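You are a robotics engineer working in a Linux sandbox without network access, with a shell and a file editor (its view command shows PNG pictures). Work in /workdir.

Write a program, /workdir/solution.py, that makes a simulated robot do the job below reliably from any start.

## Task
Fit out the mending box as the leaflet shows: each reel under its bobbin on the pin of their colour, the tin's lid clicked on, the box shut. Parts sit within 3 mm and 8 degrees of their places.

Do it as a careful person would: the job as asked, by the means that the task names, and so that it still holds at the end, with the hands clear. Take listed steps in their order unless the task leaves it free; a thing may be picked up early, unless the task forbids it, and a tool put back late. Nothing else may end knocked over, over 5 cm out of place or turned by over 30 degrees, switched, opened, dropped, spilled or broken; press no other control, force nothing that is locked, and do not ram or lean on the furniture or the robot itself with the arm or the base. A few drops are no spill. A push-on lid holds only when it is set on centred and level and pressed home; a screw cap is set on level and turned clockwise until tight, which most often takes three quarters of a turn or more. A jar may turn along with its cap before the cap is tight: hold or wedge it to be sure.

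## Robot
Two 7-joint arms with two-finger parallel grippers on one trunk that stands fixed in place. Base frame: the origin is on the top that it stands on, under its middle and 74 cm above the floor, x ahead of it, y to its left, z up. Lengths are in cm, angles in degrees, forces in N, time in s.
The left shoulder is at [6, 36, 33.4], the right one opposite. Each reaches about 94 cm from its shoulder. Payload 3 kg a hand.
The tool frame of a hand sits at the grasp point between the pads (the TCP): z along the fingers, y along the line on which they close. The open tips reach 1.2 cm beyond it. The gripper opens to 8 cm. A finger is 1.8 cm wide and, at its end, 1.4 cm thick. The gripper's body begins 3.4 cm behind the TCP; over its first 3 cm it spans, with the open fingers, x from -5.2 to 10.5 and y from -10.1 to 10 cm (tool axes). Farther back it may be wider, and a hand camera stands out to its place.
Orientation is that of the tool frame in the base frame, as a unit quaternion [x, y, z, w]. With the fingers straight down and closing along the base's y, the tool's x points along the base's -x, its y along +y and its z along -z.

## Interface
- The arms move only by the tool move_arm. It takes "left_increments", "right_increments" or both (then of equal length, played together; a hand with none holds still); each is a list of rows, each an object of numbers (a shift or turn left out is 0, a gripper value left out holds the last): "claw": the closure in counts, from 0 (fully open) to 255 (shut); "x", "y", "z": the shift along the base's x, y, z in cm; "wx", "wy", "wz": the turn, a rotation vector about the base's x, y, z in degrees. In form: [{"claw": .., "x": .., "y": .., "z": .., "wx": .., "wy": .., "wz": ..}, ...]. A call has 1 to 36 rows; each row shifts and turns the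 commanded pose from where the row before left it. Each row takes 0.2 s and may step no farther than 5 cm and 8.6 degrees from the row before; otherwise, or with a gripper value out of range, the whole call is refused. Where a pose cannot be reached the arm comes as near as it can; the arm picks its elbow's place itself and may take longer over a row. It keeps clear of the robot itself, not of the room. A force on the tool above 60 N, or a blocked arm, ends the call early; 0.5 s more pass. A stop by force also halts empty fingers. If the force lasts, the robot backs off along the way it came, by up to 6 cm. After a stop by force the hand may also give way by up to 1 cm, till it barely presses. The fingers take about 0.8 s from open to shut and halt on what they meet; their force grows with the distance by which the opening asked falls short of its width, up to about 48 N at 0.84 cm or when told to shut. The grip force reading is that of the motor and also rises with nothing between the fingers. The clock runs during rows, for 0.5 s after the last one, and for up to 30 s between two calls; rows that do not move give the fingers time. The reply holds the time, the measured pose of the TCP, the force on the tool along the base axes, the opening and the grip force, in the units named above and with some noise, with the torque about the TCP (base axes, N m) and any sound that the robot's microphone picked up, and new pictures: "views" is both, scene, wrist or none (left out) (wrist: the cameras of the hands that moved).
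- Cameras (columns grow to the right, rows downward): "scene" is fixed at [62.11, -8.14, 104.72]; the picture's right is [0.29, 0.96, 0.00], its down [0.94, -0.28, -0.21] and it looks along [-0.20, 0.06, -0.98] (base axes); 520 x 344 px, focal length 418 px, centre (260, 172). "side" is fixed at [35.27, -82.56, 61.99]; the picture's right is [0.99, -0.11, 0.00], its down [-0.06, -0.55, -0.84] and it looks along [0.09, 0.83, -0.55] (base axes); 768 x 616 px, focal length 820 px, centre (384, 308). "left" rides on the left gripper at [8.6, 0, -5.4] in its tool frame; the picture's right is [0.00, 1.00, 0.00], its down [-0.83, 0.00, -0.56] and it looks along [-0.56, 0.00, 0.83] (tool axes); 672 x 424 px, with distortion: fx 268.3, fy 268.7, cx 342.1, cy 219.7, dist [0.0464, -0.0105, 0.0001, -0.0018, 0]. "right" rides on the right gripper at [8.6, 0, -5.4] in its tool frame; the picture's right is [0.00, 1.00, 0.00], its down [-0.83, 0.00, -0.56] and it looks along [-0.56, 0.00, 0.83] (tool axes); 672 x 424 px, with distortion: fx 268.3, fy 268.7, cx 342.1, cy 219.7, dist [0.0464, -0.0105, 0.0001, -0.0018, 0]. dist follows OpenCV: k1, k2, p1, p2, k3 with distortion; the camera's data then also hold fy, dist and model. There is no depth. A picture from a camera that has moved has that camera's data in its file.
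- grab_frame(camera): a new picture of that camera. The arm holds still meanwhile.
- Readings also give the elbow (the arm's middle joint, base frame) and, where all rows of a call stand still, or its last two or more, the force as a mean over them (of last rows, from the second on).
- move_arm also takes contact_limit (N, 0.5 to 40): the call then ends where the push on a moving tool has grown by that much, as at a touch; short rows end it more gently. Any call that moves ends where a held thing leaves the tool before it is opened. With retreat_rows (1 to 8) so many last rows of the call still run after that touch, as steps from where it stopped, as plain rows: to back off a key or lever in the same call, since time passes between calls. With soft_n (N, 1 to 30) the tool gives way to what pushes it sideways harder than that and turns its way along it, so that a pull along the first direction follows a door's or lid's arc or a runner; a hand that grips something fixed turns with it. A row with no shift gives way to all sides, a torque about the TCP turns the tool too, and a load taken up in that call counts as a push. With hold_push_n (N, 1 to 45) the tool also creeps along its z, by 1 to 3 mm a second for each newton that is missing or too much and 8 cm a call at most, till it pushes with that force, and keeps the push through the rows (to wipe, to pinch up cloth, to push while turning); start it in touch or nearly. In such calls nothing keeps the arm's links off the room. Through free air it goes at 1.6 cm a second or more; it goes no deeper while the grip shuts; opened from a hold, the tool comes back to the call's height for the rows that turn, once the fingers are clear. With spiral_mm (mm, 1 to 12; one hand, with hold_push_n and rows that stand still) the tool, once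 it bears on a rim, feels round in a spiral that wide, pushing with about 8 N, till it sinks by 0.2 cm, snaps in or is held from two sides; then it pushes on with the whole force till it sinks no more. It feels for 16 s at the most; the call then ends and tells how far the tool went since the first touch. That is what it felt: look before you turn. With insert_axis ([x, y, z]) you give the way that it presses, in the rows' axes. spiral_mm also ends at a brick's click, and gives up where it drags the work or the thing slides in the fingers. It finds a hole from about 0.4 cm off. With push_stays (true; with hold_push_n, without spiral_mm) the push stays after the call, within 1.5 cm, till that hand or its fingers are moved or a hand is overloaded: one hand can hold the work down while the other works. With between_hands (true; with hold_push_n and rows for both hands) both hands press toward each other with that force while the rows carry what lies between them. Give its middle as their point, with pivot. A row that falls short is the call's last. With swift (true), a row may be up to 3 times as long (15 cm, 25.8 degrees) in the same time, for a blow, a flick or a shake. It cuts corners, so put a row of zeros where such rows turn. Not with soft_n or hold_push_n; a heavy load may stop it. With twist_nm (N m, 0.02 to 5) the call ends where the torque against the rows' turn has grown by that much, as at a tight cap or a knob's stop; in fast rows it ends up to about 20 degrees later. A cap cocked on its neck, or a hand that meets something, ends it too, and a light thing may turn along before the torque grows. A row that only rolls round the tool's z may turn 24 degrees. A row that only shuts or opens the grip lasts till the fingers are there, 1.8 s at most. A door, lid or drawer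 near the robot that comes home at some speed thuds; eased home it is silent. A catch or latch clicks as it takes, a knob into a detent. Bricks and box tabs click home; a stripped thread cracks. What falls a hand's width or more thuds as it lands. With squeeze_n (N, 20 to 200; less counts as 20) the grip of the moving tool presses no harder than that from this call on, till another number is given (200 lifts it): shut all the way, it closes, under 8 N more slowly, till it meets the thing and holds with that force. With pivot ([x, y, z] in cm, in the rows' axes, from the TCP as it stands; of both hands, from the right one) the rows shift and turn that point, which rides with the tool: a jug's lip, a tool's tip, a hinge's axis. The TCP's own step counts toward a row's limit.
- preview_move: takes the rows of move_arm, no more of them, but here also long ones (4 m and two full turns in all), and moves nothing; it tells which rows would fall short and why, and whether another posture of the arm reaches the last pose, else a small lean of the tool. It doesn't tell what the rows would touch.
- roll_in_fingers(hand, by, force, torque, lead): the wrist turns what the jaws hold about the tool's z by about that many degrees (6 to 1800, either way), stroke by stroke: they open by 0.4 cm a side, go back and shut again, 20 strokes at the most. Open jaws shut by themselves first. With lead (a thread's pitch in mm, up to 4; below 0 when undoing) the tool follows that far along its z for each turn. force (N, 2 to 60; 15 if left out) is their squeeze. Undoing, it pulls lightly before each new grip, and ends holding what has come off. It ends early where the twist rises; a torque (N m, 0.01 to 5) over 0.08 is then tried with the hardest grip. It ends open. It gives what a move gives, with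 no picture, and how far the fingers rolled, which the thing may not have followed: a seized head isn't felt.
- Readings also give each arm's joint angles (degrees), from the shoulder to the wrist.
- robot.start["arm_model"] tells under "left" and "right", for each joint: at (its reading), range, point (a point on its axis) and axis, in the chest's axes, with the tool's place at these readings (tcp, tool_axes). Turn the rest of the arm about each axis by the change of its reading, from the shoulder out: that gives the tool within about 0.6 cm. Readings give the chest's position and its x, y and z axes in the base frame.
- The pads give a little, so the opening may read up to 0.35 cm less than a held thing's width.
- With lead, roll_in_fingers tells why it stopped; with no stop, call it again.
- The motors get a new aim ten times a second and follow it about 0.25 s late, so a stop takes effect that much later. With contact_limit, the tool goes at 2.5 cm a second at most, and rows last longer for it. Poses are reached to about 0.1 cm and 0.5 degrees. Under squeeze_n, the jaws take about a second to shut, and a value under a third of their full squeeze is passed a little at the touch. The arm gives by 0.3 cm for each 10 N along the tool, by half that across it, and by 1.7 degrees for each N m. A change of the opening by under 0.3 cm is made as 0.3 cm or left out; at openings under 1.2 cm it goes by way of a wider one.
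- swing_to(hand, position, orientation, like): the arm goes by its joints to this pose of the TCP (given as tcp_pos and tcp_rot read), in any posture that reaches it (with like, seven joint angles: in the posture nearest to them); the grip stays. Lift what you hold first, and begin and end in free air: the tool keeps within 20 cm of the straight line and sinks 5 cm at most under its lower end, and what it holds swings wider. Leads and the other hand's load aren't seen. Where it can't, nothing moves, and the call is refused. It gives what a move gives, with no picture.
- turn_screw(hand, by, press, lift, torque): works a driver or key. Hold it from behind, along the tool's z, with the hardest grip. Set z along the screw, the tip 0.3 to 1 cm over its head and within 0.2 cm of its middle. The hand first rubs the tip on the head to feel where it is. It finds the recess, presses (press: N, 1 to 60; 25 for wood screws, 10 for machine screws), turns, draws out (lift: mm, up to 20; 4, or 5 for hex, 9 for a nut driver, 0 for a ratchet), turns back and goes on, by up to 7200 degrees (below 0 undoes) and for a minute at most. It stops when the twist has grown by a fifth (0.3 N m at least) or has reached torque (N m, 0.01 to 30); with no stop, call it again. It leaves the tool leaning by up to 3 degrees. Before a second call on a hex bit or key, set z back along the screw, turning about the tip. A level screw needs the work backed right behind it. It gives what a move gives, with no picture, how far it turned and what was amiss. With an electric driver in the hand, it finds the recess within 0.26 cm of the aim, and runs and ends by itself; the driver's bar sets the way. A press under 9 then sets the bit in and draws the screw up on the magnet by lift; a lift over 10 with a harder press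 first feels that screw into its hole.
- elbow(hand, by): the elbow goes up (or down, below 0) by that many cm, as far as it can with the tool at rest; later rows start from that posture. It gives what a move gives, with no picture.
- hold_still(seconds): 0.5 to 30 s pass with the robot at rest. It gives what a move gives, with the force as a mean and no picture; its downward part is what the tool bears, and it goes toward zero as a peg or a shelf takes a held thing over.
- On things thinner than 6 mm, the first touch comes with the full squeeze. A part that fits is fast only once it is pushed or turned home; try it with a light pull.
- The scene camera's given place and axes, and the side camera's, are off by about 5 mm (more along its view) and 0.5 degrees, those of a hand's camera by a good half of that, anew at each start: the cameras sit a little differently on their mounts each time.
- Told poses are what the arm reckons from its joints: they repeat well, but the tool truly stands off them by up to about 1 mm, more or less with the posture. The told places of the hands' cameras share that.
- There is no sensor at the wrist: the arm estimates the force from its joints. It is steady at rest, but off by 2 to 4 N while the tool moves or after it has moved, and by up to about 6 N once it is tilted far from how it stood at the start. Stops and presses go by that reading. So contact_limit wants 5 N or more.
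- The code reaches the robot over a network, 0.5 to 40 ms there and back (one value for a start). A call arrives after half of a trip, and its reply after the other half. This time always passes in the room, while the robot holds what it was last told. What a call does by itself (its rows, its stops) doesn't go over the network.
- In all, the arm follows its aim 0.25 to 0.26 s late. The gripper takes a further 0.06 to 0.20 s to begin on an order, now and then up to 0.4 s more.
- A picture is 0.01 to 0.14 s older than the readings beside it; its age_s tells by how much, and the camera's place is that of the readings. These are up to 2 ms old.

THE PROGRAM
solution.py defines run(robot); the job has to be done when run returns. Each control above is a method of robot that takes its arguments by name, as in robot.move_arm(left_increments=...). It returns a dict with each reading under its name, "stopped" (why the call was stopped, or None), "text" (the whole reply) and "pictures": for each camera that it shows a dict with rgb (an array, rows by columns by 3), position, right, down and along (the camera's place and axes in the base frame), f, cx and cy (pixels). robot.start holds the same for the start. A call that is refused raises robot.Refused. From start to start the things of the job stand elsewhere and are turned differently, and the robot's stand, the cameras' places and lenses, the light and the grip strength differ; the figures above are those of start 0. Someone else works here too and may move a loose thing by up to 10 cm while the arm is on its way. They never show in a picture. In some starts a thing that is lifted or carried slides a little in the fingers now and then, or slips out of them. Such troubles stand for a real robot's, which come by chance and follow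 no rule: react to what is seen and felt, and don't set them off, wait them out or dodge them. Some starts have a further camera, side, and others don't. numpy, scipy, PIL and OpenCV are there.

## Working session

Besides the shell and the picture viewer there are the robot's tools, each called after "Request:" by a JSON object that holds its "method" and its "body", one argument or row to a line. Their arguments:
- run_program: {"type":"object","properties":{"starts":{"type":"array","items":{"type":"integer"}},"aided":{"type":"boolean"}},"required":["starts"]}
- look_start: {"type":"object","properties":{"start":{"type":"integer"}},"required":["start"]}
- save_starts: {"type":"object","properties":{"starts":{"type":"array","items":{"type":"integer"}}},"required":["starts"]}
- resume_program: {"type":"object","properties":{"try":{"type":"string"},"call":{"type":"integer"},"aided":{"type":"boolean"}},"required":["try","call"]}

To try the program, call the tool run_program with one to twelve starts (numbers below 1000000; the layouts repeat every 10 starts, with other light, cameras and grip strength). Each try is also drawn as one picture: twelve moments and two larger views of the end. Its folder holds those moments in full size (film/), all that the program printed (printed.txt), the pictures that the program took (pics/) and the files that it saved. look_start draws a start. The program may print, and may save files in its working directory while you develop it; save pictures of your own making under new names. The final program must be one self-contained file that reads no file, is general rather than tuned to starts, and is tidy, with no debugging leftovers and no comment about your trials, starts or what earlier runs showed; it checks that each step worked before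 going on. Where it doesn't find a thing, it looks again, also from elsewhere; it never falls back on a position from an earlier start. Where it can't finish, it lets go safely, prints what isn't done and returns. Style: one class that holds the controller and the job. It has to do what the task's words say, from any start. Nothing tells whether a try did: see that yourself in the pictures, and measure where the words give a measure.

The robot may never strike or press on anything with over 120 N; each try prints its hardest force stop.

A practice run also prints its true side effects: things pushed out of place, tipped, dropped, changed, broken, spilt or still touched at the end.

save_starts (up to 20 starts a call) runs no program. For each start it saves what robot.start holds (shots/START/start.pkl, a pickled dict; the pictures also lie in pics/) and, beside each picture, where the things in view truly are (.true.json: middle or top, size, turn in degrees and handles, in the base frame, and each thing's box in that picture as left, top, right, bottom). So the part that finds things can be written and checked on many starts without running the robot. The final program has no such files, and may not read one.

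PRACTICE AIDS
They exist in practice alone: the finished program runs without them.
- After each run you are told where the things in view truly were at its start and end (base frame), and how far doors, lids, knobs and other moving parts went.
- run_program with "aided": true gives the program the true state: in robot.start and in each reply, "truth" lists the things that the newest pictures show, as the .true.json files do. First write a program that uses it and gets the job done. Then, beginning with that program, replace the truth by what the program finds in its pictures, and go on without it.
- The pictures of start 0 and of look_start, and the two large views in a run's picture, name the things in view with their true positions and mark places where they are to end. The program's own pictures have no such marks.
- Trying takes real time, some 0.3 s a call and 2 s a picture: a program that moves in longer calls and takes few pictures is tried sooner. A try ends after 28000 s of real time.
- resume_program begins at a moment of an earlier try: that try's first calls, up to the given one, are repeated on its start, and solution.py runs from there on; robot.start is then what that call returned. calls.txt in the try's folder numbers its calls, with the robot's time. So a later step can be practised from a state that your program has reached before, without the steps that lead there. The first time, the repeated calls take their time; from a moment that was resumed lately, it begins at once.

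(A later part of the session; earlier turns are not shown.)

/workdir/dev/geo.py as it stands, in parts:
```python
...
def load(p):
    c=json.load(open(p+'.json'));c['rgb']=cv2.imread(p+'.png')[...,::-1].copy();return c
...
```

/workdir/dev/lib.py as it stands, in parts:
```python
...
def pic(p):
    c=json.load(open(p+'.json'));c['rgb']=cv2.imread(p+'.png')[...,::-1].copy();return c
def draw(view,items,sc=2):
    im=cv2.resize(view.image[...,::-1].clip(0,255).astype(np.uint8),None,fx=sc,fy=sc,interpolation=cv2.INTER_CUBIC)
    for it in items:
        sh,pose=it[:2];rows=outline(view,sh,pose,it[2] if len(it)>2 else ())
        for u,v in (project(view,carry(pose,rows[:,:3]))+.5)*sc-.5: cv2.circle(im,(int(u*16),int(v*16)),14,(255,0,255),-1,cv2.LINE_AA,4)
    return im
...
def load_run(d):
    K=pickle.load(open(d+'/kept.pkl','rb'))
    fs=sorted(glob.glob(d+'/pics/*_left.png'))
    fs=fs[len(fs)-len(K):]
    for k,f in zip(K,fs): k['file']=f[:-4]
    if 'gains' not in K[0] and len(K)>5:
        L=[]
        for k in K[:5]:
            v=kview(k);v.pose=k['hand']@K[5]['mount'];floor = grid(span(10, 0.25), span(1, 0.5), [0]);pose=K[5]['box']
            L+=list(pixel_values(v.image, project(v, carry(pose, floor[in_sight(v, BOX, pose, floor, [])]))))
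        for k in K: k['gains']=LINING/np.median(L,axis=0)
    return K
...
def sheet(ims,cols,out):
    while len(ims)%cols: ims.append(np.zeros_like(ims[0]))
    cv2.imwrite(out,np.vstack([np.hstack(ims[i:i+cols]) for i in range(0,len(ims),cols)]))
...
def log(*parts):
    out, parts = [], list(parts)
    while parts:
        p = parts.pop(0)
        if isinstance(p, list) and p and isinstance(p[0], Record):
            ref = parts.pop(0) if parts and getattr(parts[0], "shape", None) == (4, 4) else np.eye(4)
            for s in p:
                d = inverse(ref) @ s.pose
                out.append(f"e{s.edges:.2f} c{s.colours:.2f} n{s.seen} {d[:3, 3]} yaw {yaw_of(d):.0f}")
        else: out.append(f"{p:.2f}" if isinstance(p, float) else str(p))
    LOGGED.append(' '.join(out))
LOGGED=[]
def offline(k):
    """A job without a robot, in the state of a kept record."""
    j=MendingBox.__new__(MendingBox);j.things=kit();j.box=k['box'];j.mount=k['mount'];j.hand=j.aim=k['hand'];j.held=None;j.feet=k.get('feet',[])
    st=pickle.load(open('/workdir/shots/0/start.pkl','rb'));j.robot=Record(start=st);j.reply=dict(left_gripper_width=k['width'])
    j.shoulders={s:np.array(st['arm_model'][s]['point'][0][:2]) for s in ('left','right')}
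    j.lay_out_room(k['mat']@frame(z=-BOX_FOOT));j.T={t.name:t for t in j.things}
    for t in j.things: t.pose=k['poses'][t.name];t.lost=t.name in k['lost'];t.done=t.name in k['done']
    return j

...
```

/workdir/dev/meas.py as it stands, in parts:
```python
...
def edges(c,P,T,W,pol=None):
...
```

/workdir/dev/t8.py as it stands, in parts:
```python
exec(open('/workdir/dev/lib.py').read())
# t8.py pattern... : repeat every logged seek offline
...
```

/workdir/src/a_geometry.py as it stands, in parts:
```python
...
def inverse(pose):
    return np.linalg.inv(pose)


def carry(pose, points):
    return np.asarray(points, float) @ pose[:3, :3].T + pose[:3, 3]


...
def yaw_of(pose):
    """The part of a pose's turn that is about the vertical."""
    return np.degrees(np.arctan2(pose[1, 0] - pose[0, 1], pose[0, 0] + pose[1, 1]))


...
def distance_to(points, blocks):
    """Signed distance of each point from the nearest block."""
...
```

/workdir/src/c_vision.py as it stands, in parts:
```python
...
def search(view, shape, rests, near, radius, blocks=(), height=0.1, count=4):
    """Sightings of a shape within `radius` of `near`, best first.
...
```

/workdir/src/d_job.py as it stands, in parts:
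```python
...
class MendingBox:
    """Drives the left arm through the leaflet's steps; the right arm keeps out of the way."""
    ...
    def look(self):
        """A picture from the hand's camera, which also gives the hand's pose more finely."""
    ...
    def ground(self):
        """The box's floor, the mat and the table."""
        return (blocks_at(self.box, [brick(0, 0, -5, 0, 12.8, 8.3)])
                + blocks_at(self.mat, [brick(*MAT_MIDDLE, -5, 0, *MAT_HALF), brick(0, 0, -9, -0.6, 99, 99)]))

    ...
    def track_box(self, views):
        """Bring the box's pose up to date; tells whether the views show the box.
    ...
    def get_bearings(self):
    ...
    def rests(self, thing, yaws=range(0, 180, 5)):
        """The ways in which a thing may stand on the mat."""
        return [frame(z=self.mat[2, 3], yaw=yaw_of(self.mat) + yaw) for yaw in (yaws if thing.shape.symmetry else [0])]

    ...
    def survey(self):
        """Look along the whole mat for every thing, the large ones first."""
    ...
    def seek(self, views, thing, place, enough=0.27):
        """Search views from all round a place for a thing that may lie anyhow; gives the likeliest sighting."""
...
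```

Request:
{"method": "run_program", "body": {
  "starts": [56,57,58,59,60,61,62,63,64,65,66,67]
}}

```text
start 56: the program ran to its end; ended at 574 s after 362 calls; force stops 0; side effects: none; picture: runs/022_start56/film.png
truly, at the start (base frame, cm): long divider middle [51.0, -2.9, 1.8], turned 42.0 degrees; short divider middle [49.3, -11.8, 1.8], turned 42.0 degrees; short divider middle [63.0, 0.5, 1.8], turned 42.0 degrees; red cotton reel middle [59.8, 31.3, 2.1], turned 42.0 degrees; red wound bobbin middle [59.6, 23.0, 0.9], turned 42.0 degrees; yellow cotton reel middle [51.4, 23.7, 2.1], turned 42.0 degrees; yellow wound bobbin middle [68.1, 30.6, 0.9], turned 42.0 degrees; green cotton reel middle [64.1, 35.1, 2.1], turned 42.0 degrees; green wound bobbin middle [55.4, 19.2, 0.9], turned 42.0 degrees; blue cotton reel middle [55.6, 27.5, 2.1], turned 42.0 degrees; blue wound bobbin middle [63.9, 26.8, 0.9], turned 42.0 degrees; pincushion middle [71.9, 24.7, 2.1], turned 42.0 degrees; round tape measure middle [60.8, 14.7, 1.2], turned 42.0 degrees; thread wax cake middle [77.0, 19.1, 1.2], turned 42.0 degrees; button tin middle [66.4, 19.7, 1.5], turned 42.0 degrees; thimble middle [67.7, 10.8, 1.4], turned 42.0 degrees
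truly, at the end (base frame, cm): long divider middle [42.3, 6.7, 2.3], turned 42.0 degrees; short divider middle [45.2, 9.4, 2.3], turned 132.0 degrees; short divider middle [39.3, 4.0, 2.3], turned 132.0 degrees; red cotton reel middle [32.3, 3.0, 2.6], turned -33.0 degrees; red wound bobbin middle [32.3, 3.0, 5.0], turned -31.0 degrees; yellow cotton reel middle [35.0, 5.4, 2.6], turned 94.0 degrees; yellow wound bobbin middle [35.0, 5.4, 5.0], turned -35.0 degrees; green cotton reel middle [44.4, 13.8, 2.6], turned -50.0 degrees; green wound bobbin middle [44.4, 13.8, 5.0], turned -35.0 degrees; blue cotton reel middle [47.1, 16.2, 2.6], turned -86.0 degrees; blue wound bobbin middle [47.1, 16.2, 5.0], turned -36.0 degrees; pincushion middle [38.8, -1.5, 2.6], turned 9.0 degrees; round tape measure middle [50.9, 9.3, 1.7], turned 102.0 degrees; thread wax cake middle [40.9, 10.7, 1.7], turned -41.0 degrees; button tin middle [44.9, 4.0, 2.0], turned -85.0 degrees; thimble middle [38.4, 8.4, 1.9], turned -13.0 degrees

start 57: the program ran to its end; ended at 557 s after 367 calls; force stops 0; side effects: none; picture: runs/022_start57/film.png
truly, at the start (base frame, cm): long divider middle [45.3, -6.4, 2.0], turned 40.0 degrees; short divider middle [43.3, -15.2, 2.0], turned 40.0 degrees; short divider middle [57.5, -3.5, 2.0], turned 40.0 degrees; red cotton reel middle [55.5, 27.4, 2.3], turned 40.0 degrees; red wound bobbin middle [54.9, 19.2, 1.1], turned 40.0 degrees; yellow cotton reel middle [46.7, 20.1, 2.3], turned 40.0 degrees; yellow wound bobbin middle [63.7, 26.4, 1.1], turned 40.0 degrees; green cotton reel middle [59.9, 31.1, 2.3], turned 40.0 degrees; green wound bobbin middle [50.6, 15.5, 1.1], turned 40.0 degrees; blue cotton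 reel middle [51.1, 23.8, 2.3], turned 40.0 degrees; blue wound bobbin middle [59.3, 22.8, 1.1], turned 40.0 degrees; pincushion middle [67.3, 20.3, 2.3], turned 40.0 degrees; round tape measure middle [55.8, 10.8, 1.4], turned 40.0 degrees; thread wax cake middle [72.1, 14.6, 1.4], turned 40.0 degrees; button tin middle [61.6, 15.6, 1.7], turned 40.0 degrees; thimble middle [62.5, 6.6, 1.6], turned 40.0 degrees
truly, at the end (base frame, cm): long divider middle [37.2, 4.0, 2.5], turned 39.0 degrees; short divider middle [40.3, 6.6, 2.5], turned 129.0 degrees; short divider middle [34.1, 1.4, 2.5], turned 129.0 degrees; red cotton reel middle [27.1, 0.7, 2.8], turned -26.0 degrees; red wound bobbin middle [27.1, 0.7, 5.2], turned -23.0 degrees; yellow cotton reel middle [29.9, 3.0, 2.8], turned 93.0 degrees; yellow wound bobbin middle [29.9, 2.9, 5.2], turned -30.0 degrees; green cotton reel middle [39.7, 10.9, 2.8], turned -50.0 degrees; green wound bobbin middle [39.7, 11.0, 5.2], turned 29.0 degrees; blue cotton reel middle [42.4, 13.2, 2.8], turned 94.0 degrees; blue wound bobbin middle [42.5, 13.2, 5.2], turned -31.0 degrees; pincushion middle [33.4, -4.1, 2.8], turned 89.0 degrees; round tape measure middle [45.9, 6.0, 1.9], turned 10.0 degrees; thread wax cake middle [36.1, 8.0, 1.9], turned -40.0 degrees; button tin middle [39.6, 1.0, 2.2], turned 98.0 degrees; thimble middle [33.4, 5.8, 2.1], turned -14.0 degrees

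start 58: the program ran to its end; ended at 567 s after 361 calls; force stops 0; side effects: none; picture: runs/022_start58/film.png
truly, at the start (base frame, cm): long divider middle [52.4, -1.8, 2.1], turned 43.0 degrees; short divider middle [50.9, -10.7, 2.1], turned 43.0 degrees; short divider middle [64.3, 1.9, 2.1], turned 43.0 degrees; red cotton reel middle [60.3, 32.6, 2.4], turned 43.0 degrees; red wound bobbin middle [60.3, 24.3, 1.2], turned 43.0 degrees; yellow cotton reel middle [52.0, 24.8, 2.4], turned 43.0 degrees; yellow wound bobbin middle [68.5, 32.2, 1.2], turned 43.0 degrees; green cotton reel middle [64.4, 36.5, 2.4], turned 43.0 degrees; green wound bobbin middle [56.1, 20.4, 1.2], turned 43.0 degrees; blue cotton reel middle [56.1, 28.7, 2.4], turned 43.0 degrees; blue wound bobbin middle [64.4, 28.2, 1.2], turned 43.0 degrees; pincushion middle [72.6, 26.3, 2.3], turned 43.0 degrees; round tape measure middle [61.7, 16.0, 1.5], turned 43.0 degrees; thread wax cake middle [77.7, 20.9, 1.5], turned 43.0 degrees; button tin middle [67.1, 21.2, 1.7], turned 43.0 degrees; thimble middle [68.7, 12.3, 1.7], turned 43.0 degrees
truly, at the end (base frame, cm): long divider middle [43.5, 7.8, 2.6], turned 44.0 degrees; short divider middle [46.4, 10.6, 2.6], turned 134.0 degrees; short divider middle [40.6, 5.0, 2.6], turned 134.0 degrees; red cotton reel middle [33.7, 3.7, 2.9], turned -27.0 degrees; red wound bobbin middle [33.7, 3.7, 5.3], turned -26.0 degrees; yellow cotton reel middle [36.2, 6.2, 2.9], turned 99.0 degrees; yellow wound bobbin middle [36.3, 6.2, 5.3], turned -25.0 degrees; green cotton reel middle [45.4, 15.0, 2.9], turned -44.0 degrees; green wound bobbin middle [45.4, 15.0, 5.3], turned -29.0 degrees; blue cotton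 reel middle [47.9, 17.4, 2.9], turned 100.0 degrees; blue wound bobbin middle [48.0, 17.5, 5.3], turned -31.0 degrees; pincushion middle [40.4, -0.6, 2.8], turned 94.0 degrees; round tape measure middle [52.0, 10.7, 2.0], turned -77.0 degrees; thread wax cake middle [42.0, 11.7, 2.0], turned -35.0 degrees; button tin middle [46.2, 5.1, 2.2], turned 94.0 degrees; thimble middle [39.6, 9.3, 2.2], turned -8.0 degrees

start 59: the program ran to its end; ended at 561 s after 368 calls; force stops 0; side effects: none; picture: runs/022_start59/film.png
truly, at the start (base frame, cm): long divider middle [49.3, -5.3, 1.5], turned 41.0 degrees; short divider middle [47.4, -14.2, 1.5], turned 41.0 degrees; short divider middle [61.4, -2.2, 1.5], turned 41.0 degrees; red cotton reel middle [59.0, 28.6, 1.8], turned 41.0 degrees; red wound bobbin middle [58.6, 20.4, 0.6], turned 41.0 degrees; yellow cotton reel middle [50.3, 21.2, 1.8], turned 41.0 degrees; yellow wound bobbin middle [67.2, 27.8, 0.6], turned 41.0 degrees; green cotton reel middle [63.3, 32.3, 1.8], turned 41.0 degrees; green wound bobbin middle [54.2, 16.7, 0.6], turned 41.0 degrees; blue cotton reel middle [54.7, 24.9, 1.8], turned 41.0 degrees; blue wound bobbin middle [62.9, 24.1, 0.6], turned 41.0 degrees; pincushion middle [70.9, 21.7, 1.7], turned 41.0 degrees; round tape measure middle [59.5, 12.0, 0.9], turned 41.0 degrees; thread wax cake middle [75.8, 16.0, 0.9], turned 41.0 degrees; button tin middle [65.2, 16.9, 1.1], turned 41.0 degrees; thimble middle [66.3, 7.9, 1.1], turned 41.0 degrees
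truly, at the end (base frame, cm): long divider middle [40.7, 4.7, 2.0], turned 41.0 degrees; short divider middle [43.8, 7.4, 2.0], turned 131.0 degrees; short divider middle [37.7, 2.1, 2.0], turned 131.0 degrees; red cotton reel middle [30.8, 1.2, 2.3], turned -32.0 degrees; red wound bobbin middle [30.8, 1.1, 4.7], turned -37.0 degrees; yellow cotton reel middle [33.5, 3.6, 2.3], turned 39.0 degrees; yellow wound bobbin middle [33.5, 3.5, 4.7], turned -15.0 degrees; green cotton reel middle [43.1, 11.8, 2.3], turned -50.0 degrees; green wound bobbin middle [43.1, 11.7, 4.7], turned -40.0 degrees; blue cotton reel middle [45.8, 14.1, 2.3], turned 94.0 degrees; blue wound bobbin middle [45.8, 14.1, 4.7], turned -31.0 degrees; pincushion middle [37.1, -3.5, 2.2], turned -171.0 degrees; round tape measure middle [49.4, 7.1, 1.4], turned 18.0 degrees; thread wax cake middle [39.5, 8.8, 1.4], turned -40.0 degrees; button tin middle [43.2, 1.9, 1.6], turned 18.0 degrees; thimble middle [36.8, 6.5, 1.6], turned -14.0 degrees

start 60: the program ran to its end; ended at 557 s after 359 calls; force stops 0; side effects: none; picture: runs/022_start60/film.png
truly, at the start (base frame, cm): long divider middle [43.1, -8.0, 2.4], turned 39.0 degrees; short divider middle [41.0, -16.9, 2.4], turned 39.0 degrees; short divider middle [55.3, -5.3, 2.4], turned 39.0 degrees; red cotton reel middle [53.7, 25.6, 2.7], turned 39.0 degrees; red wound bobbin middle [53.0, 17.4, 1.5], turned 39.0 degrees; yellow cotton reel middle [44.8, 18.4, 2.7], turned 39.0 degrees; yellow wound bobbin middle [61.9, 24.5, 1.5], turned 39.0 degrees; green cotton reel middle [58.1, 29.2, 2.7], turned 39.0 degrees; green wound bobbin middle [48.6, 13.8, 1.5], turned 39.0 degrees; blue cotton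 reel middle [49.3, 22.0, 2.7], turned 39.0 degrees; blue wound bobbin middle [57.5, 21.0, 1.5], turned 39.0 degrees; pincushion middle [65.4, 18.4, 2.6], turned 39.0 degrees; round tape measure middle [53.8, 9.0, 1.8], turned 39.0 degrees; thread wax cake middle [70.2, 12.6, 1.8], turned 39.0 degrees; button tin middle [59.6, 13.7, 2.0], turned 39.0 degrees; thimble middle [60.5, 4.7, 2.0], turned 39.0 degrees
truly, at the end (base frame, cm): long divider middle [35.0, 2.2, 2.9], turned 39.0 degrees; short divider middle [38.1, 4.8, 2.9], turned 129.0 degrees; short divider middle [32.0, -0.3, 2.9], turned 129.0 degrees; red cotton reel middle [25.0, -1.0, 3.2], turned -35.0 degrees; red wound bobbin middle [24.9, -1.0, 5.6], turned -27.0 degrees; yellow cotton reel middle [27.8, 1.3, 3.2], turned 95.0 degrees; yellow wound bobbin middle [27.8, 1.2, 5.6], turned -25.0 degrees; green cotton reel middle [37.6, 9.2, 3.2], turned -50.0 degrees; green wound bobbin middle [37.5, 9.2, 5.6], turned -25.0 degrees; blue cotton reel middle [40.4, 11.5, 3.2], turned 94.0 degrees; blue wound bobbin middle [40.3, 11.5, 5.6], turned -35.0 degrees; pincushion middle [31.2, -5.8, 3.1], turned 90.0 degrees; round tape measure middle [43.8, 4.4, 2.3], turned 108.0 degrees; thread wax cake middle [33.9, 6.3, 2.3], turned -32.0 degrees; button tin middle [37.5, -0.7, 2.5], turned 98.0 degrees; thimble middle [31.3, 4.2, 2.5], turned -13.0 degrees

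start 61: the program ran to its end; ended at 749 s after 437 calls; force stops 0; side effects: none; picture: runs/022_start61/film.png
truly, at the start (base frame, cm): long divider middle [44.9, -5.7, 2.1], turned 40.0 degrees; short divider middle [42.9, -14.6, 2.1], turned 40.0 degrees; short divider middle [57.1, -2.8, 2.1], turned 40.0 degrees; red cotton reel middle [55.0, 28.1, 2.4], turned 40.0 degrees; red wound bobbin middle [54.5, 19.8, 1.2], turned 40.0 degrees; yellow cotton reel middle [46.3, 20.8, 2.4], turned 40.0 degrees; yellow wound bobbin middle [63.3, 27.1, 1.2], turned 40.0 degrees; green cotton reel middle [59.4, 31.7, 2.4], turned 40.0 degrees; green wound bobbin middle [50.1, 16.2, 1.2], turned 40.0 degrees; blue cotton reel middle [50.7, 24.4, 2.4], turned 40.0 degrees; blue wound bobbin middle [58.9, 23.5, 1.2], turned 40.0 degrees; pincushion middle [66.9, 21.0, 2.3], turned 40.0 degrees; round tape measure middle [55.4, 11.4, 1.5], turned 40.0 degrees; thread wax cake middle [71.7, 15.3, 1.5], turned 40.0 degrees; button tin middle [61.1, 16.2, 1.7], turned 40.0 degrees; thimble middle [62.1, 7.3, 1.7], turned 40.0 degrees
truly, at the end (base frame, cm): long divider middle [36.8, 4.3, 2.6], turned 39.0 degrees; short divider middle [40.0, 6.9, 2.6], turned 129.0 degrees; short divider middle [33.7, 1.8, 2.6], turned 129.0 degrees; red cotton reel middle [26.7, 1.0, 2.9], turned -33.0 degrees; red wound bobbin middle [26.7, 1.0, 5.3], turned -33.0 degrees; yellow cotton reel middle [29.5, 3.3, 2.9], turned 93.0 degrees; yellow wound bobbin middle [29.5, 3.3, 5.3], turned -16.0 degrees; green cotton reel middle [39.3, 11.3, 2.9], turned -51.0 degrees; green wound bobbin middle [39.3, 11.3, 5.3], turned -16.0 degrees; blue cotton reel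 middle [42.1, 13.5, 2.9], turned 93.0 degrees; blue wound bobbin middle [42.1, 13.5, 5.3], turned -32.0 degrees; pincushion middle [33.0, -3.8, 2.8], turned 88.0 degrees; round tape measure middle [45.5, 6.4, 2.0], turned -82.0 degrees; thread wax cake middle [35.8, 8.4, 2.0], turned -43.0 degrees; button tin middle [39.3, 1.4, 2.2], turned 97.0 degrees; thimble middle [33.0, 6.2, 2.2], turned -14.0 degrees
box's lid: it is no longer where it was
box's lid: it did not go into its place

start 62: the program ran to its end; ended at 570 s after 356 calls; force stops 0; side effects: none; picture: runs/022_start62/film.png
truly, at the start (base frame, cm): long divider middle [47.0, -6.0, 2.3], turned 38.0 degrees; short divider middle [44.7, -14.8, 2.3], turned 38.0 degrees; short divider middle [59.2, -3.4, 2.3], turned 38.0 degrees; red cotton reel middle [57.9, 27.5, 2.6], turned 38.0 degrees; red wound bobbin middle [57.1, 19.3, 1.4], turned 38.0 degrees; yellow cotton reel middle [48.9, 20.4, 2.6], turned 38.0 degrees; yellow wound bobbin middle [66.1, 26.4, 1.4], turned 38.0 degrees; green cotton reel middle [62.3, 31.1, 2.6], turned 38.0 degrees; green wound bobbin middle [52.7, 15.7, 1.4], turned 38.0 degrees; blue cotton reel middle [53.4, 24.0, 2.6], turned 38.0 degrees; blue wound bobbin middle [61.6, 22.8, 1.4], turned 38.0 degrees; pincushion middle [69.6, 20.2, 2.5], turned 38.0 degrees; round tape measure middle [57.8, 10.9, 1.7], turned 38.0 degrees; thread wax cake middle [74.2, 14.3, 1.7], turned 38.0 degrees; button tin middle [63.7, 15.5, 1.9], turned 38.0 degrees; thimble middle [64.4, 6.6, 1.9], turned 38.0 degrees
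truly, at the end (base frame, cm): long divider middle [39.0, 4.1, 2.8], turned 38.0 degrees; short divider middle [42.1, 6.6, 2.8], turned 128.0 degrees; short divider middle [35.9, 1.7, 2.8], turned 128.0 degrees; red cotton reel middle [28.9, 1.0, 3.1], turned -33.0 degrees; red wound bobbin middle [28.8, 1.0, 5.5], turned -35.0 degrees; yellow cotton reel middle [31.7, 3.2, 3.1], turned 94.0 degrees; yellow wound bobbin middle [31.7, 3.2, 5.5], turned -40.0 degrees; green cotton reel middle [41.6, 11.0, 3.1], turned 130.0 degrees; green wound bobbin middle [41.6, 11.0, 5.5], turned -31.0 degrees; blue cotton reel middle [44.4, 13.2, 3.1], turned 93.0 degrees; blue wound bobbin middle [44.4, 13.2, 5.5], turned -33.0 degrees; pincushion middle [35.0, -4.0, 3.0], turned 89.0 degrees; round tape measure middle [47.8, 6.1, 2.2], turned -82.0 degrees; thread wax cake middle [38.0, 8.1, 2.2], turned -41.0 degrees; button tin middle [41.4, 1.1, 2.4], turned -91.0 degrees; thimble middle [35.3, 6.0, 2.4], turned -14.0 degrees

start 63: the program ran to its end; ended at 560 s after 359 calls; force stops 0; side effects: none; picture: runs/022_start63/film.png
truly, at the start (base frame, cm): long divider middle [46.4, -4.1, 2.0], turned 42.0 degrees; short divider middle [44.6, -13.0, 2.0], turned 42.0 degrees; short divider middle [58.4, -0.8, 2.0], turned 42.0 degrees; red cotton reel middle [55.4, 30.0, 2.3], turned 42.0 degrees; red wound bobbin middle [55.1, 21.7, 1.1], turned 42.0 degrees; yellow cotton reel middle [46.9, 22.4, 2.3], turned 42.0 degrees; yellow wound bobbin middle [63.7, 29.3, 1.1], turned 42.0 degrees; green cotton reel middle [59.7, 33.8, 2.3], turned 42.0 degrees; green wound bobbin middle [50.9, 18.0, 1.1], turned 42.0 degrees; blue cotton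 reel middle [51.2, 26.2, 2.3], turned 42.0 degrees; blue wound bobbin middle [59.4, 25.5, 1.1], turned 42.0 degrees; pincushion middle [67.5, 23.3, 2.3], turned 42.0 degrees; round tape measure middle [56.3, 13.4, 1.4], turned 42.0 degrees; thread wax cake middle [72.5, 17.7, 1.4], turned 42.0 degrees; button tin middle [61.9, 18.4, 1.7], turned 42.0 degrees; thimble middle [63.1, 9.4, 1.6], turned 42.0 degrees
truly, at the end (base frame, cm): long divider middle [38.1, 5.8, 2.5], turned 42.0 degrees; short divider middle [41.0, 8.6, 2.5], turned 132.0 degrees; short divider middle [35.1, 3.2, 2.5], turned 132.0 degrees; red cotton reel middle [28.2, 2.0, 2.8], turned -27.0 degrees; red wound bobbin middle [28.2, 2.0, 5.2], turned -26.0 degrees; yellow cotton reel middle [30.9, 4.5, 2.8], turned 99.0 degrees; yellow wound bobbin middle [30.9, 4.4, 5.2], turned -30.0 degrees; green cotton reel middle [40.2, 13.0, 2.8], turned -50.0 degrees; green wound bobbin middle [40.2, 13.0, 5.2], turned 24.0 degrees; blue cotton reel middle [42.8, 15.4, 2.8], turned 94.0 degrees; blue wound bobbin middle [42.8, 15.4, 5.2], turned -30.0 degrees; pincushion middle [34.7, -2.4, 2.8], turned -85.0 degrees; round tape measure middle [46.6, 8.5, 1.9], turned 19.0 degrees; thread wax cake middle [36.7, 9.9, 1.9], turned -40.0 degrees; button tin middle [40.7, 3.1, 2.2], turned 19.0 degrees; thimble middle [34.2, 7.6, 2.1], turned -13.0 degrees

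start 64: the program ran to its end; ended at 542 s after 354 calls; force stops 0; side effects: none; picture: runs/022_start64/film.png
truly, at the start (base frame, cm): long divider middle [51.6, 0.1, 1.6], turned 42.0 degrees; short divider middle [49.9, -8.8, 1.6], turned 42.0 degrees; short divider middle [63.7, 3.5, 1.6], turned 42.0 degrees; red cotton reel middle [60.6, 34.3, 1.9], turned 42.0 degrees; red wound bobbin middle [60.3, 26.0, 0.7], turned 42.0 degrees; yellow cotton reel middle [52.1, 26.7, 1.9], turned 42.0 degrees; yellow wound bobbin middle [68.9, 33.6, 0.7], turned 42.0 degrees; green cotton reel middle [64.9, 38.1, 1.9], turned 42.0 degrees; green wound bobbin middle [56.1, 22.2, 0.7], turned 42.0 degrees; blue cotton reel middle [56.3, 30.5, 1.9], turned 42.0 degrees; blue wound bobbin middle [64.6, 29.8, 0.7], turned 42.0 degrees; pincushion middle [72.7, 27.6, 1.8], turned 42.0 degrees; round tape measure middle [61.5, 17.6, 1.0], turned 42.0 degrees; thread wax cake middle [77.7, 22.0, 1.0], turned 42.0 degrees; button tin middle [67.1, 22.6, 1.2], turned 42.0 degrees; thimble middle [68.3, 13.7, 1.2], turned 42.0 degrees
truly, at the end (base frame, cm): long divider middle [43.1, 10.2, 2.1], turned 42.0 degrees; short divider middle [46.2, 12.9, 2.1], turned 132.0 degrees; short divider middle [40.2, 7.5, 2.1], turned 132.0 degrees; red cotton reel middle [33.2, 6.5, 2.4], turned -28.0 degrees; red wound bobbin middle [33.2, 6.4, 4.8], turned -31.0 degrees; yellow cotton reel middle [35.9, 8.9, 2.4], turned 99.0 degrees; yellow wound bobbin middle [36.0, 8.8, 4.8], turned -30.0 degrees; green cotton reel middle [45.4, 17.3, 2.4], turned -59.0 degrees; green wound bobbin middle [45.3, 17.3, 4.8], turned -47.0 degrees; blue cotton reel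 middle [48.0, 19.6, 2.4], turned 94.0 degrees; blue wound bobbin middle [48.0, 19.6, 4.8], turned -40.0 degrees; pincushion middle [39.7, 1.8, 2.3], turned 0.0 degrees; round tape measure middle [51.8, 12.7, 1.5], turned 18.0 degrees; thread wax cake middle [41.9, 14.1, 1.5], turned -41.0 degrees; button tin middle [45.7, 7.4, 1.7], turned 9.0 degrees; thimble middle [39.2, 11.9, 1.7], turned -14.0 degrees

start 65: the program ran to its end; ended at 609 s after 380 calls; force stops 0; side effects: none; picture: runs/022_start65/film.png
truly, at the start (base frame, cm): long divider middle [51.1, -3.2, 1.5], turned 42.0 degrees; short divider middle [49.5, -12.1, 1.5], turned 42.0 degrees; short divider middle [63.1, 0.4, 1.5], turned 42.0 degrees; red cotton reel middle [59.6, 31.1, 1.8], turned 42.0 degrees; red wound bobbin middle [59.5, 22.8, 0.6], turned 42.0 degrees; yellow cotton reel middle [51.2, 23.4, 1.8], turned 42.0 degrees; yellow wound bobbin middle [67.9, 30.5, 0.6], turned 42.0 degrees; green cotton reel middle [63.8, 34.9, 1.8], turned 42.0 degrees; green wound bobbin middle [55.3, 19.0, 0.6], turned 42.0 degrees; blue cotton reel middle [55.4, 27.2, 1.8], turned 42.0 degrees; blue wound bobbin middle [63.7, 26.7, 0.6], turned 42.0 degrees; pincushion middle [71.8, 24.6, 1.8], turned 42.0 degrees; round tape measure middle [60.7, 14.5, 0.9], turned 42.0 degrees; thread wax cake middle [76.8, 19.1, 0.9], turned 42.0 degrees; button tin middle [66.2, 19.5, 1.2], turned 42.0 degrees; thimble middle [67.6, 10.6, 1.1], turned 42.0 degrees
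truly, at the end (base frame, cm): long divider middle [42.5, 6.7, 2.0], turned 43.0 degrees; short divider middle [45.4, 9.4, 2.0], turned 133.0 degrees; short divider middle [39.5, 4.0, 2.0], turned 133.0 degrees; red cotton reel middle [32.6, 2.9, 2.3], turned -28.0 degrees; red wound bobbin middle [32.6, 2.9, 4.7], turned -21.0 degrees; yellow cotton reel middle [35.3, 5.4, 2.3], turned 99.0 degrees; yellow wound bobbin middle [35.3, 5.4, 4.7], turned -49.0 degrees; green cotton reel middle [44.6, 13.9, 2.3], turned -50.0 degrees; green wound bobbin middle [44.5, 13.8, 4.7], turned 10.0 degrees; blue cotton reel middle [47.2, 16.3, 2.3], turned 87.0 degrees; blue wound bobbin middle [47.1, 16.3, 4.7], turned -30.0 degrees; pincushion middle [39.2, -1.5, 2.3], turned -171.0 degrees; round tape measure middle [51.0, 9.4, 1.4], turned -81.0 degrees; thread wax cake middle [41.1, 10.7, 1.4], turned -41.0 degrees; button tin middle [45.0, 4.0, 1.7], turned 11.0 degrees; thimble middle [38.5, 8.4, 1.6], turned -14.0 degrees
blue reel: it slipped out of the fingers

start 66: the program ran to its end; ended at 553 s after 359 calls; force stops 0; side effects: none; picture: runs/022_start66/film.png
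truly, at the start (base frame, cm): long divider middle [51.0, -2.9, 1.8], turned 42.0 degrees; short divider middle [49.3, -11.8, 1.8], turned 42.0 degrees; short divider middle [63.0, 0.5, 1.8], turned 42.0 degrees; red cotton reel middle [59.8, 31.3, 2.1], turned 42.0 degrees; red wound bobbin middle [59.6, 23.0, 0.9], turned 42.0 degrees; yellow cotton reel middle [51.4, 23.7, 2.1], turned 42.0 degrees; yellow wound bobbin middle [68.1, 30.6, 0.9], turned 42.0 degrees; green cotton reel middle [64.1, 35.1, 2.1], turned 42.0 degrees; green wound bobbin middle [55.4, 19.2, 0.9], turned 42.0 degrees; blue cotton reel middle [55.6, 27.5, 2.1], turned 42.0 degrees; blue wound bobbin middle [63.9, 26.8, 0.9], turned 42.0 degrees; pincushion middle [71.9, 24.7, 2.1], turned 42.0 degrees; round tape measure middle [60.8, 14.7, 1.2], turned 42.0 degrees; thread wax cake middle [77.0, 19.1, 1.2], turned 42.0 degrees; button tin middle [66.4, 19.7, 1.5], turned 42.0 degrees; thimble middle [67.7, 10.8, 1.4], turned 42.0 degrees
truly, at the end (base frame, cm): long divider middle [42.5, 6.7, 2.3], turned 42.0 degrees; short divider middle [45.5, 9.4, 2.3], turned 132.0 degrees; short divider middle [39.5, 4.0, 2.3], turned 132.0 degrees; red cotton reel middle [32.6, 2.9, 2.6], turned -29.0 degrees; red wound bobbin middle [32.6, 2.9, 5.0], turned -25.0 degrees; yellow cotton reel middle [35.2, 5.3, 2.6], turned 92.0 degrees; yellow wound bobbin middle [35.2, 5.4, 5.0], turned -30.0 degrees; green cotton reel middle [44.6, 13.9, 2.6], turned -50.0 degrees; green wound bobbin middle [44.6, 13.8, 5.0], turned -14.0 degrees; blue cotton reel middle [47.3, 16.3, 2.6], turned 94.0 degrees; blue wound bobbin middle [47.2, 16.3, 5.0], turned -27.0 degrees; pincushion middle [39.0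, -1.6, 2.6], turned -85.0 degrees; round tape measure middle [51.0, 9.2, 1.7], turned 19.0 degrees; thread wax cake middle [41.2, 10.7, 1.7], turned -40.0 degrees; button tin middle [45.1, 3.9, 2.0], turned 11.0 degrees; thimble middle [38.5, 8.4, 1.9], turned -11.0 degrees

start 67: the program ran to its end; ended at 558 s after 364 calls; force stops 0; side effects: none; picture: runs/022_start67/film.png
truly, at the start (base frame, cm): long divider middle [45.3, -6.4, 2.0], turned 40.0 degrees; short divider middle [43.3, -15.2, 2.0], turned 40.0 degrees; short divider middle [57.5, -3.5, 2.0], turned 40.0 degrees; red cotton reel middle [55.5, 27.4, 2.3], turned 40.0 degrees; red wound bobbin middle [55.0, 19.1, 1.1], turned 40.0 degrees; yellow cotton reel middle [46.7, 20.1, 2.3], turned 40.0 degrees; yellow wound bobbin middle [63.7, 26.4, 1.1], turned 40.0 degrees; green cotton reel middle [59.9, 31.0, 2.3], turned 40.0 degrees; green wound bobbin middle [50.6, 15.5, 1.1], turned 40.0 degrees; blue cotton reel middle [51.1, 23.8, 2.3], turned 40.0 degrees; blue wound bobbin middle [59.3, 22.8, 1.1], turned 40.0 degrees; pincushion middle [67.3, 20.3, 2.3], turned 40.0 degrees; round tape measure middle [55.8, 10.8, 1.4], turned 40.0 degrees; thread wax cake middle [72.1, 14.6, 1.4], turned 40.0 degrees; button tin middle [61.6, 15.5, 1.7], turned 40.0 degrees; thimble middle [62.5, 6.6, 1.6], turned 40.0 degrees
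truly, at the end (base frame, cm): long divider middle [37.1, 4.1, 2.5], turned 40.0 degrees; short divider middle [40.2, 6.6, 2.5], turned 130.0 degrees; short divider middle [34.1, 1.5, 2.5], turned 130.0 degrees; red cotton reel middle [27.0, 0.7, 2.8], turned -32.0 degrees; red wound bobbin middle [27.1, 0.8, 5.2], turned -22.0 degrees; yellow cotton reel middle [29.9, 3.0, 2.8], turned 94.0 degrees; yellow wound bobbin middle [29.8, 3.0, 5.2], turned -35.0 degrees; green cotton reel middle [39.5, 11.1, 2.8], turned -50.0 degrees; green wound bobbin middle [39.5, 11.1, 5.2], turned -35.0 degrees; blue cotton reel middle [42.2, 13.4, 2.8], turned 93.0 degrees; blue wound bobbin middle [42.3, 13.4, 5.2], turned -36.0 degrees; pincushion middle [33.4, -4.0, 2.8], turned 89.0 degrees; round tape measure middle [45.8, 6.3, 1.9], turned -82.0 degrees; thread wax cake middle [35.9, 8.1, 1.9], turned -41.0 degrees; button tin middle [39.5, 1.2, 2.2], turned 17.0 degrees; thimble middle [33.3, 5.9, 2.1], turned -14.0 degrees
```

View /workdir/runs/022_start61/film.png

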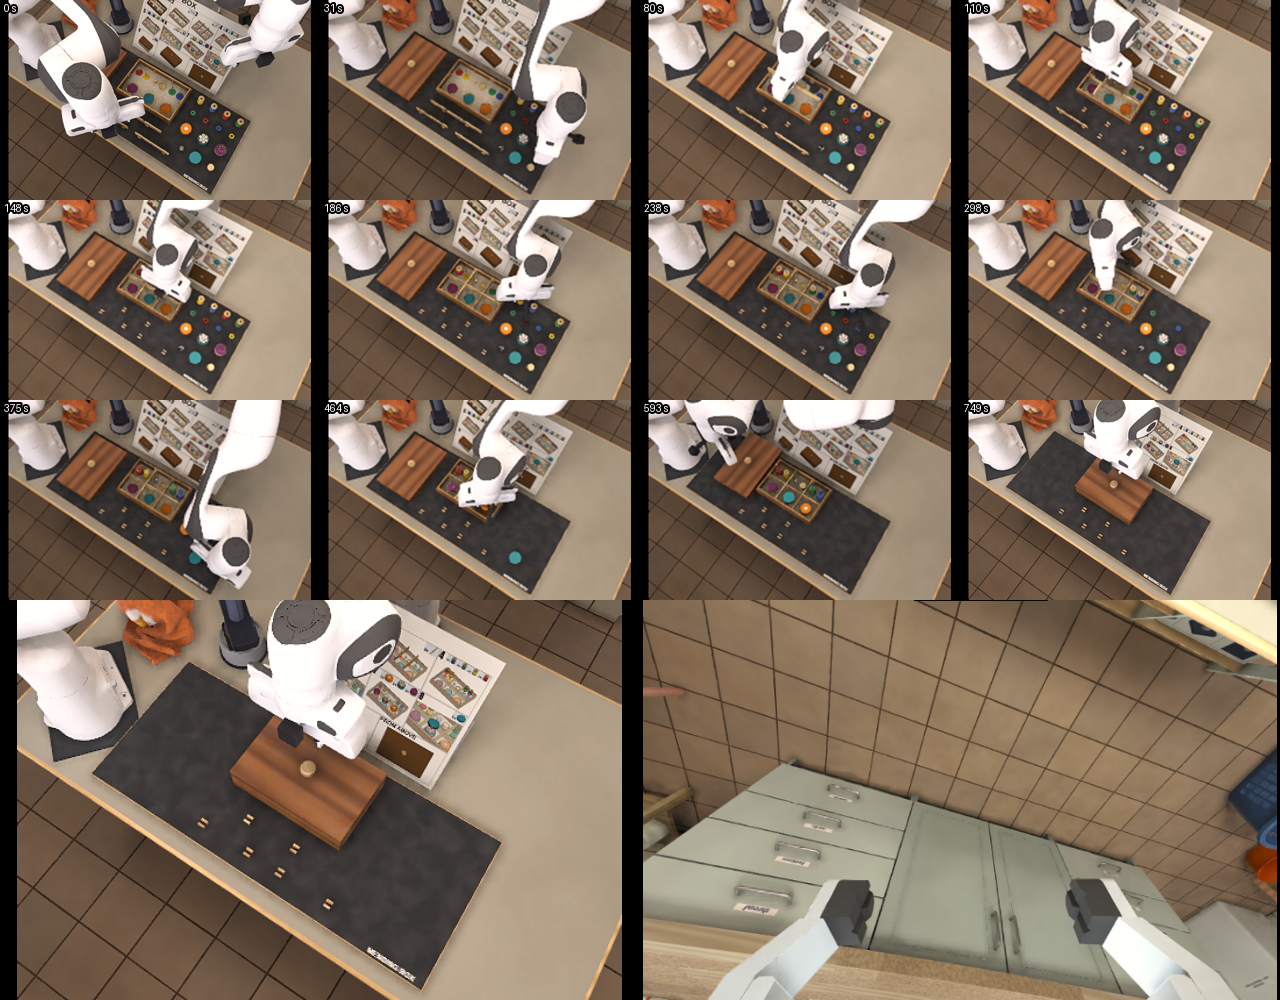

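```bash
cd /workdir && cp solution.py old/final_candidate2.py && cp -r src old/src9 && ls runs/022_start61 runs/022_start61/film && ls runs/022_start61/pics/*left.png | wc -l && ls runs/022_start61/pics/*left.png | tail -50 | xargs -n1 basename | tr '\n' ' '; sed -n '335,440p' runs/022_start61/calls.txt | cut -c1-130
```

```text
runs/022_start61:
calls.txt
film
film.png
pics
printed.txt
solution.py

runs/022_start61/film:
00_0s.png
01_31s.png
02_80s.png
03_110s.png
04_148s.png
05_186s.png
06_238s.png
07_298s.png
08_375s.png
09_464s.png
10_593s.png
11_749s.png
164
329_left.png 333_left.png 335_left.png 337_left.png 340_left.png 343_left.png 345_left.png 347_left.png 351_left.png 353_left.png 357_left.png 365_left.png 367_left.png 369_left.png 372_left.png 374_left.png 377_left.png 380_left.png 382_left.png 385_left.png 387_left.png 389_left.png 391_left.png 393_left.png 395_left.png 399_left.png 401_left.png 404_left.png 407_left.png 411_left.png 415_left.png 420_left.png 424_left.png 428_left.png 432_left.png 443_left.png 445_left.png 447_left.png 449_left.png 451_left.png 453_left.png 455_left.png 457_left.png 461_left.png 463_left.png 465_left.png 468_left.png 470_left.png 475_left.png 478_left.png 335 518.0 s grab_frame
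336 521.2 s move_arm
337 521.2 s grab_frame
338 522.8 s preview_move
339 528.1 s move_arm
340 528.2 s grab_frame
341 537.0 s move_arm
342 540.2 s move_arm
343 540.2 s grab_frame
344 543.4 s move_arm
345 543.4 s grab_frame
346 546.6 s move_arm
347 546.6 s grab_frame
348 549.8 s move_arm
349 549.8 s grab_frame
350 553.0 s move_arm
351 553.1 s grab_frame
352 556.3 s move_arm
353 556.3 s grab_frame
354 559.5 s move_arm
355 559.5 s grab_frame
356 562.7 s move_arm
357 562.7 s grab_frame
358 592.7 s preview_move
359 596.1 s move_arm
360 596.1 s grab_frame
361 599.1 s move_arm
362 599.1 s grab_frame
363 599.9 s move_arm
364 601.2 s move_arm
365 601.2 s grab_frame
366 602.5 s move_arm
367 609.9 s move_arm
368 609.9 s grab_frame
369 613.4 s move_arm
370 614.3 s move_arm
371 615.9 s move_arm
372 615.9 s grab_frame
373 619.5 s move_arm
374 620.4 s move_arm
375 621.8 s move_arm
376 621.8 s grab_frame
377 625.0 s move_arm
378 625.9 s move_arm
379 627.5 s move_arm
380 627.5 s grab_frame
381 631.0 s move_arm
382 631.9 s move_arm
383 633.3 s move_arm
384 633.3 s grab_frame
385 636.5 s move_arm
386 637.5 s move_arm
387 639.1 s move_arm
388 639.1 s grab_frame
389 642.2 s move_arm
390 642.9 s move_arm
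391 643.6 s move_arm
392 643.6 s grab_frame
393 650.5 s move_arm
394 653.2 s move_arm
395 653.9 s move_arm
396 654.6 s move_arm
397 657.0 s move_arm
398 658.2 s move_arm
399 659.3 s move_arm
400 660.0 s move_arm
401 663.9 s move_arm
402 663.9 s grab_frame
403 667.1 s move_arm
404 667.1 s grab_frame
405 670.3 s move_arm
406 670.4 s grab_frame
407 673.5 s move_arm
408 673.6 s grab_frame
409 676.8 s move_arm
410 676.8 s grab_frame
411 680.0 s move_arm
412 680.0 s grab_frame
413 683.2 s move_arm
414 683.3 s grab_frame
415 686.5 s move_arm
416 686.5 s grab_frame
417 716.5 s preview_move
418 720.8 s move_arm
419 720.9 s grab_frame
420 723.5 s move_arm
421 723.5 s grab_frame
422 725.0 s move_arm
423 725.0 s grab_frame
424 726.2 s move_arm
425 733.0 s move_arm
426 733.0 s grab_frame
427 736.3 s move_arm
428 736.3 s grab_frame
429 737.4 s move_arm
430 738.1 s move_arm
431 738.8 s move_arm
432 741.2 s move_arm
433 741.3 s grab_frame
434 742.7 s move_arm
435 743.8 s move_arm
436 743.8 s grab_frame
437 749.2 s move_arm
```

```bash
cd /workdir && cat > dev/t34.py <<'E'
import cv2,numpy as np,sys,glob
d=sys.argv[1];ims=[cv2.putText(cv2.resize(cv2.imread(f'{d}/pics/{i}_left.png'),(504,318)),i,(5,20),0,.7,(0,255,255),2) for i in sys.argv[2:]]
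while len(ims)%3: ims.append(ims[0]*0)
cv2.imwrite('dev/a.png',np.vstack([np.hstack(ims[i:i+3]) for i in range(0,len(ims),3)]))
E
python3 dev/t34.py runs/022_start61 377 389 399 401 404 407 411 432 461 465 468 470
```

```text
(no output)
```

View /workdir/dev/a.png

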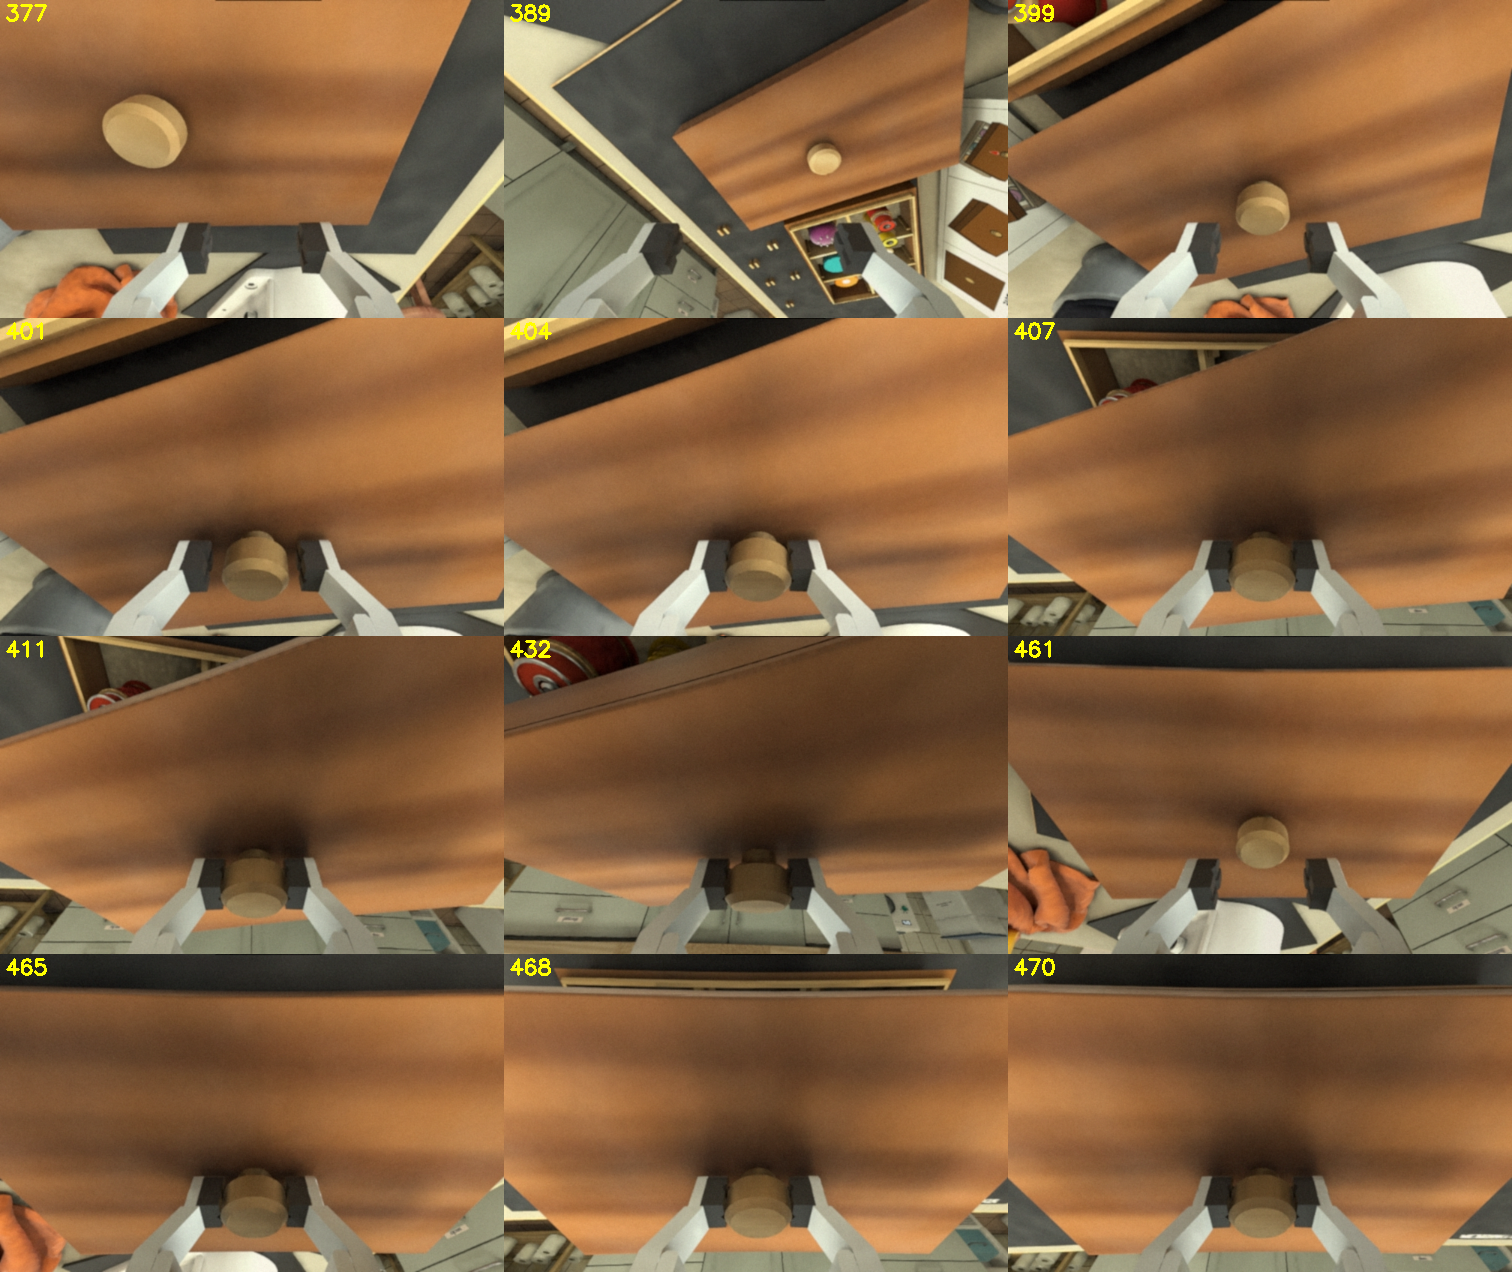

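```bash
cd /workdir && cat > dev/replay.py <<'E'
exec(open('/workdir/dev/lib.py').read())
def replay(d):
    """A job calibrated and surveyed from the pictures of a try of the final build."""
    fs=[f[:-4] for f in sorted(glob.glob(d+'/pics/*_left.png'))];sc=[f[:-4] for f in sorted(glob.glob(d+'/pics/*_scene.png'))]
    st=pickle.load(open('/workdir/shots/0/start.pkl','rb'))
    class R:
        start=st;n=0
        def grab_frame(s,camera):
            if camera=='scene': return dict(pictures=dict(scene=pic(sc[-1])))
            s.n+=1;return dict(pictures=dict(left=pic(fs[s.n-1])))
    r=R();j=MendingBox(r);j.travel=j.move=j.park_right_arm=lambda *a,**k:None
    if fs[0].endswith('000_left'): r.n=1
    j.get_bearings();j.survey();j.T={t.name:t for t in j.things}
    def view(i,width=8):
        r.n=[int(f.split('/')[-1][:3]) for f in fs].index(i);j.reply['left_gripper_width']=width;return j.look()
    j.at=view
    return j
E
cat > dev/t35.py <<'E'
exec(open('/workdir/dev/replay.py').read())
j=replay('runs/022_start61');print('\n'.join(LOGGED[:10]));LOGGED.clear()
for t in j.things[:-1]: t.done=True
t=j.things[-1];j.track_box([j.at(i) for i in (380,382,385,387)])
V=[j.at(i) for i in (389,391,393,395)];v=j.at(377,4.4)
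print('berth',(inverse(j.mat)@t.pose)[:3,3])
blocks = j.blocks(but=t) + j.ground()[:1] + j.room[:1]
for w in [v]+V:
    for s in search(w,t.shape,j.rests(t),t.pose[:3,3],12 if w is v else 20,blocks,count=6)[:3]:
        p=inverse(j.mat)@s.pose;pts=carry(s.pose,t.shape.edges[:,:3])
        print(f'e{s.edges:.2f} c{s.colours:.2f}',p[:3,3],round(yaw_of(p)),'gaps',distance_to(pts,j.blocks(but=t)).min().round(2),distance_to(pts,j.room[:1]).min().round(2))
    print()
t.lost=True;b=j.seek(V,t,t.pose);print(LOGGED)
sheet([draw(w,[(t.shape,b.pose,blocks)],1) for w in V],2,'dev/a.png')
E
python3 dev/t35.py; ls runs/022_start61/pics | head
```

```text
000_left.json
000_left.png
000_right.json
000_right.png
000_scene.json
000_scene.png
000_side.json
000_side.png
003_scene.json
003_scene.pngTraceback (most recent call last):
  File "/workdir/dev/t35.py", line 2, in <module>
    j=replay('runs/022_start61');print('\n'.join(LOGGED[:10]));LOGGED.clear()
  File "<string>", line 13, in replay
  File "<string>", line 1148, in get_bearings
  File "<string>", line 1170, in calibrate
  File "<string>", line 1127, in look_down
  File "<string>", line 1075, in look
NameError: name 'keep' is not defined
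```

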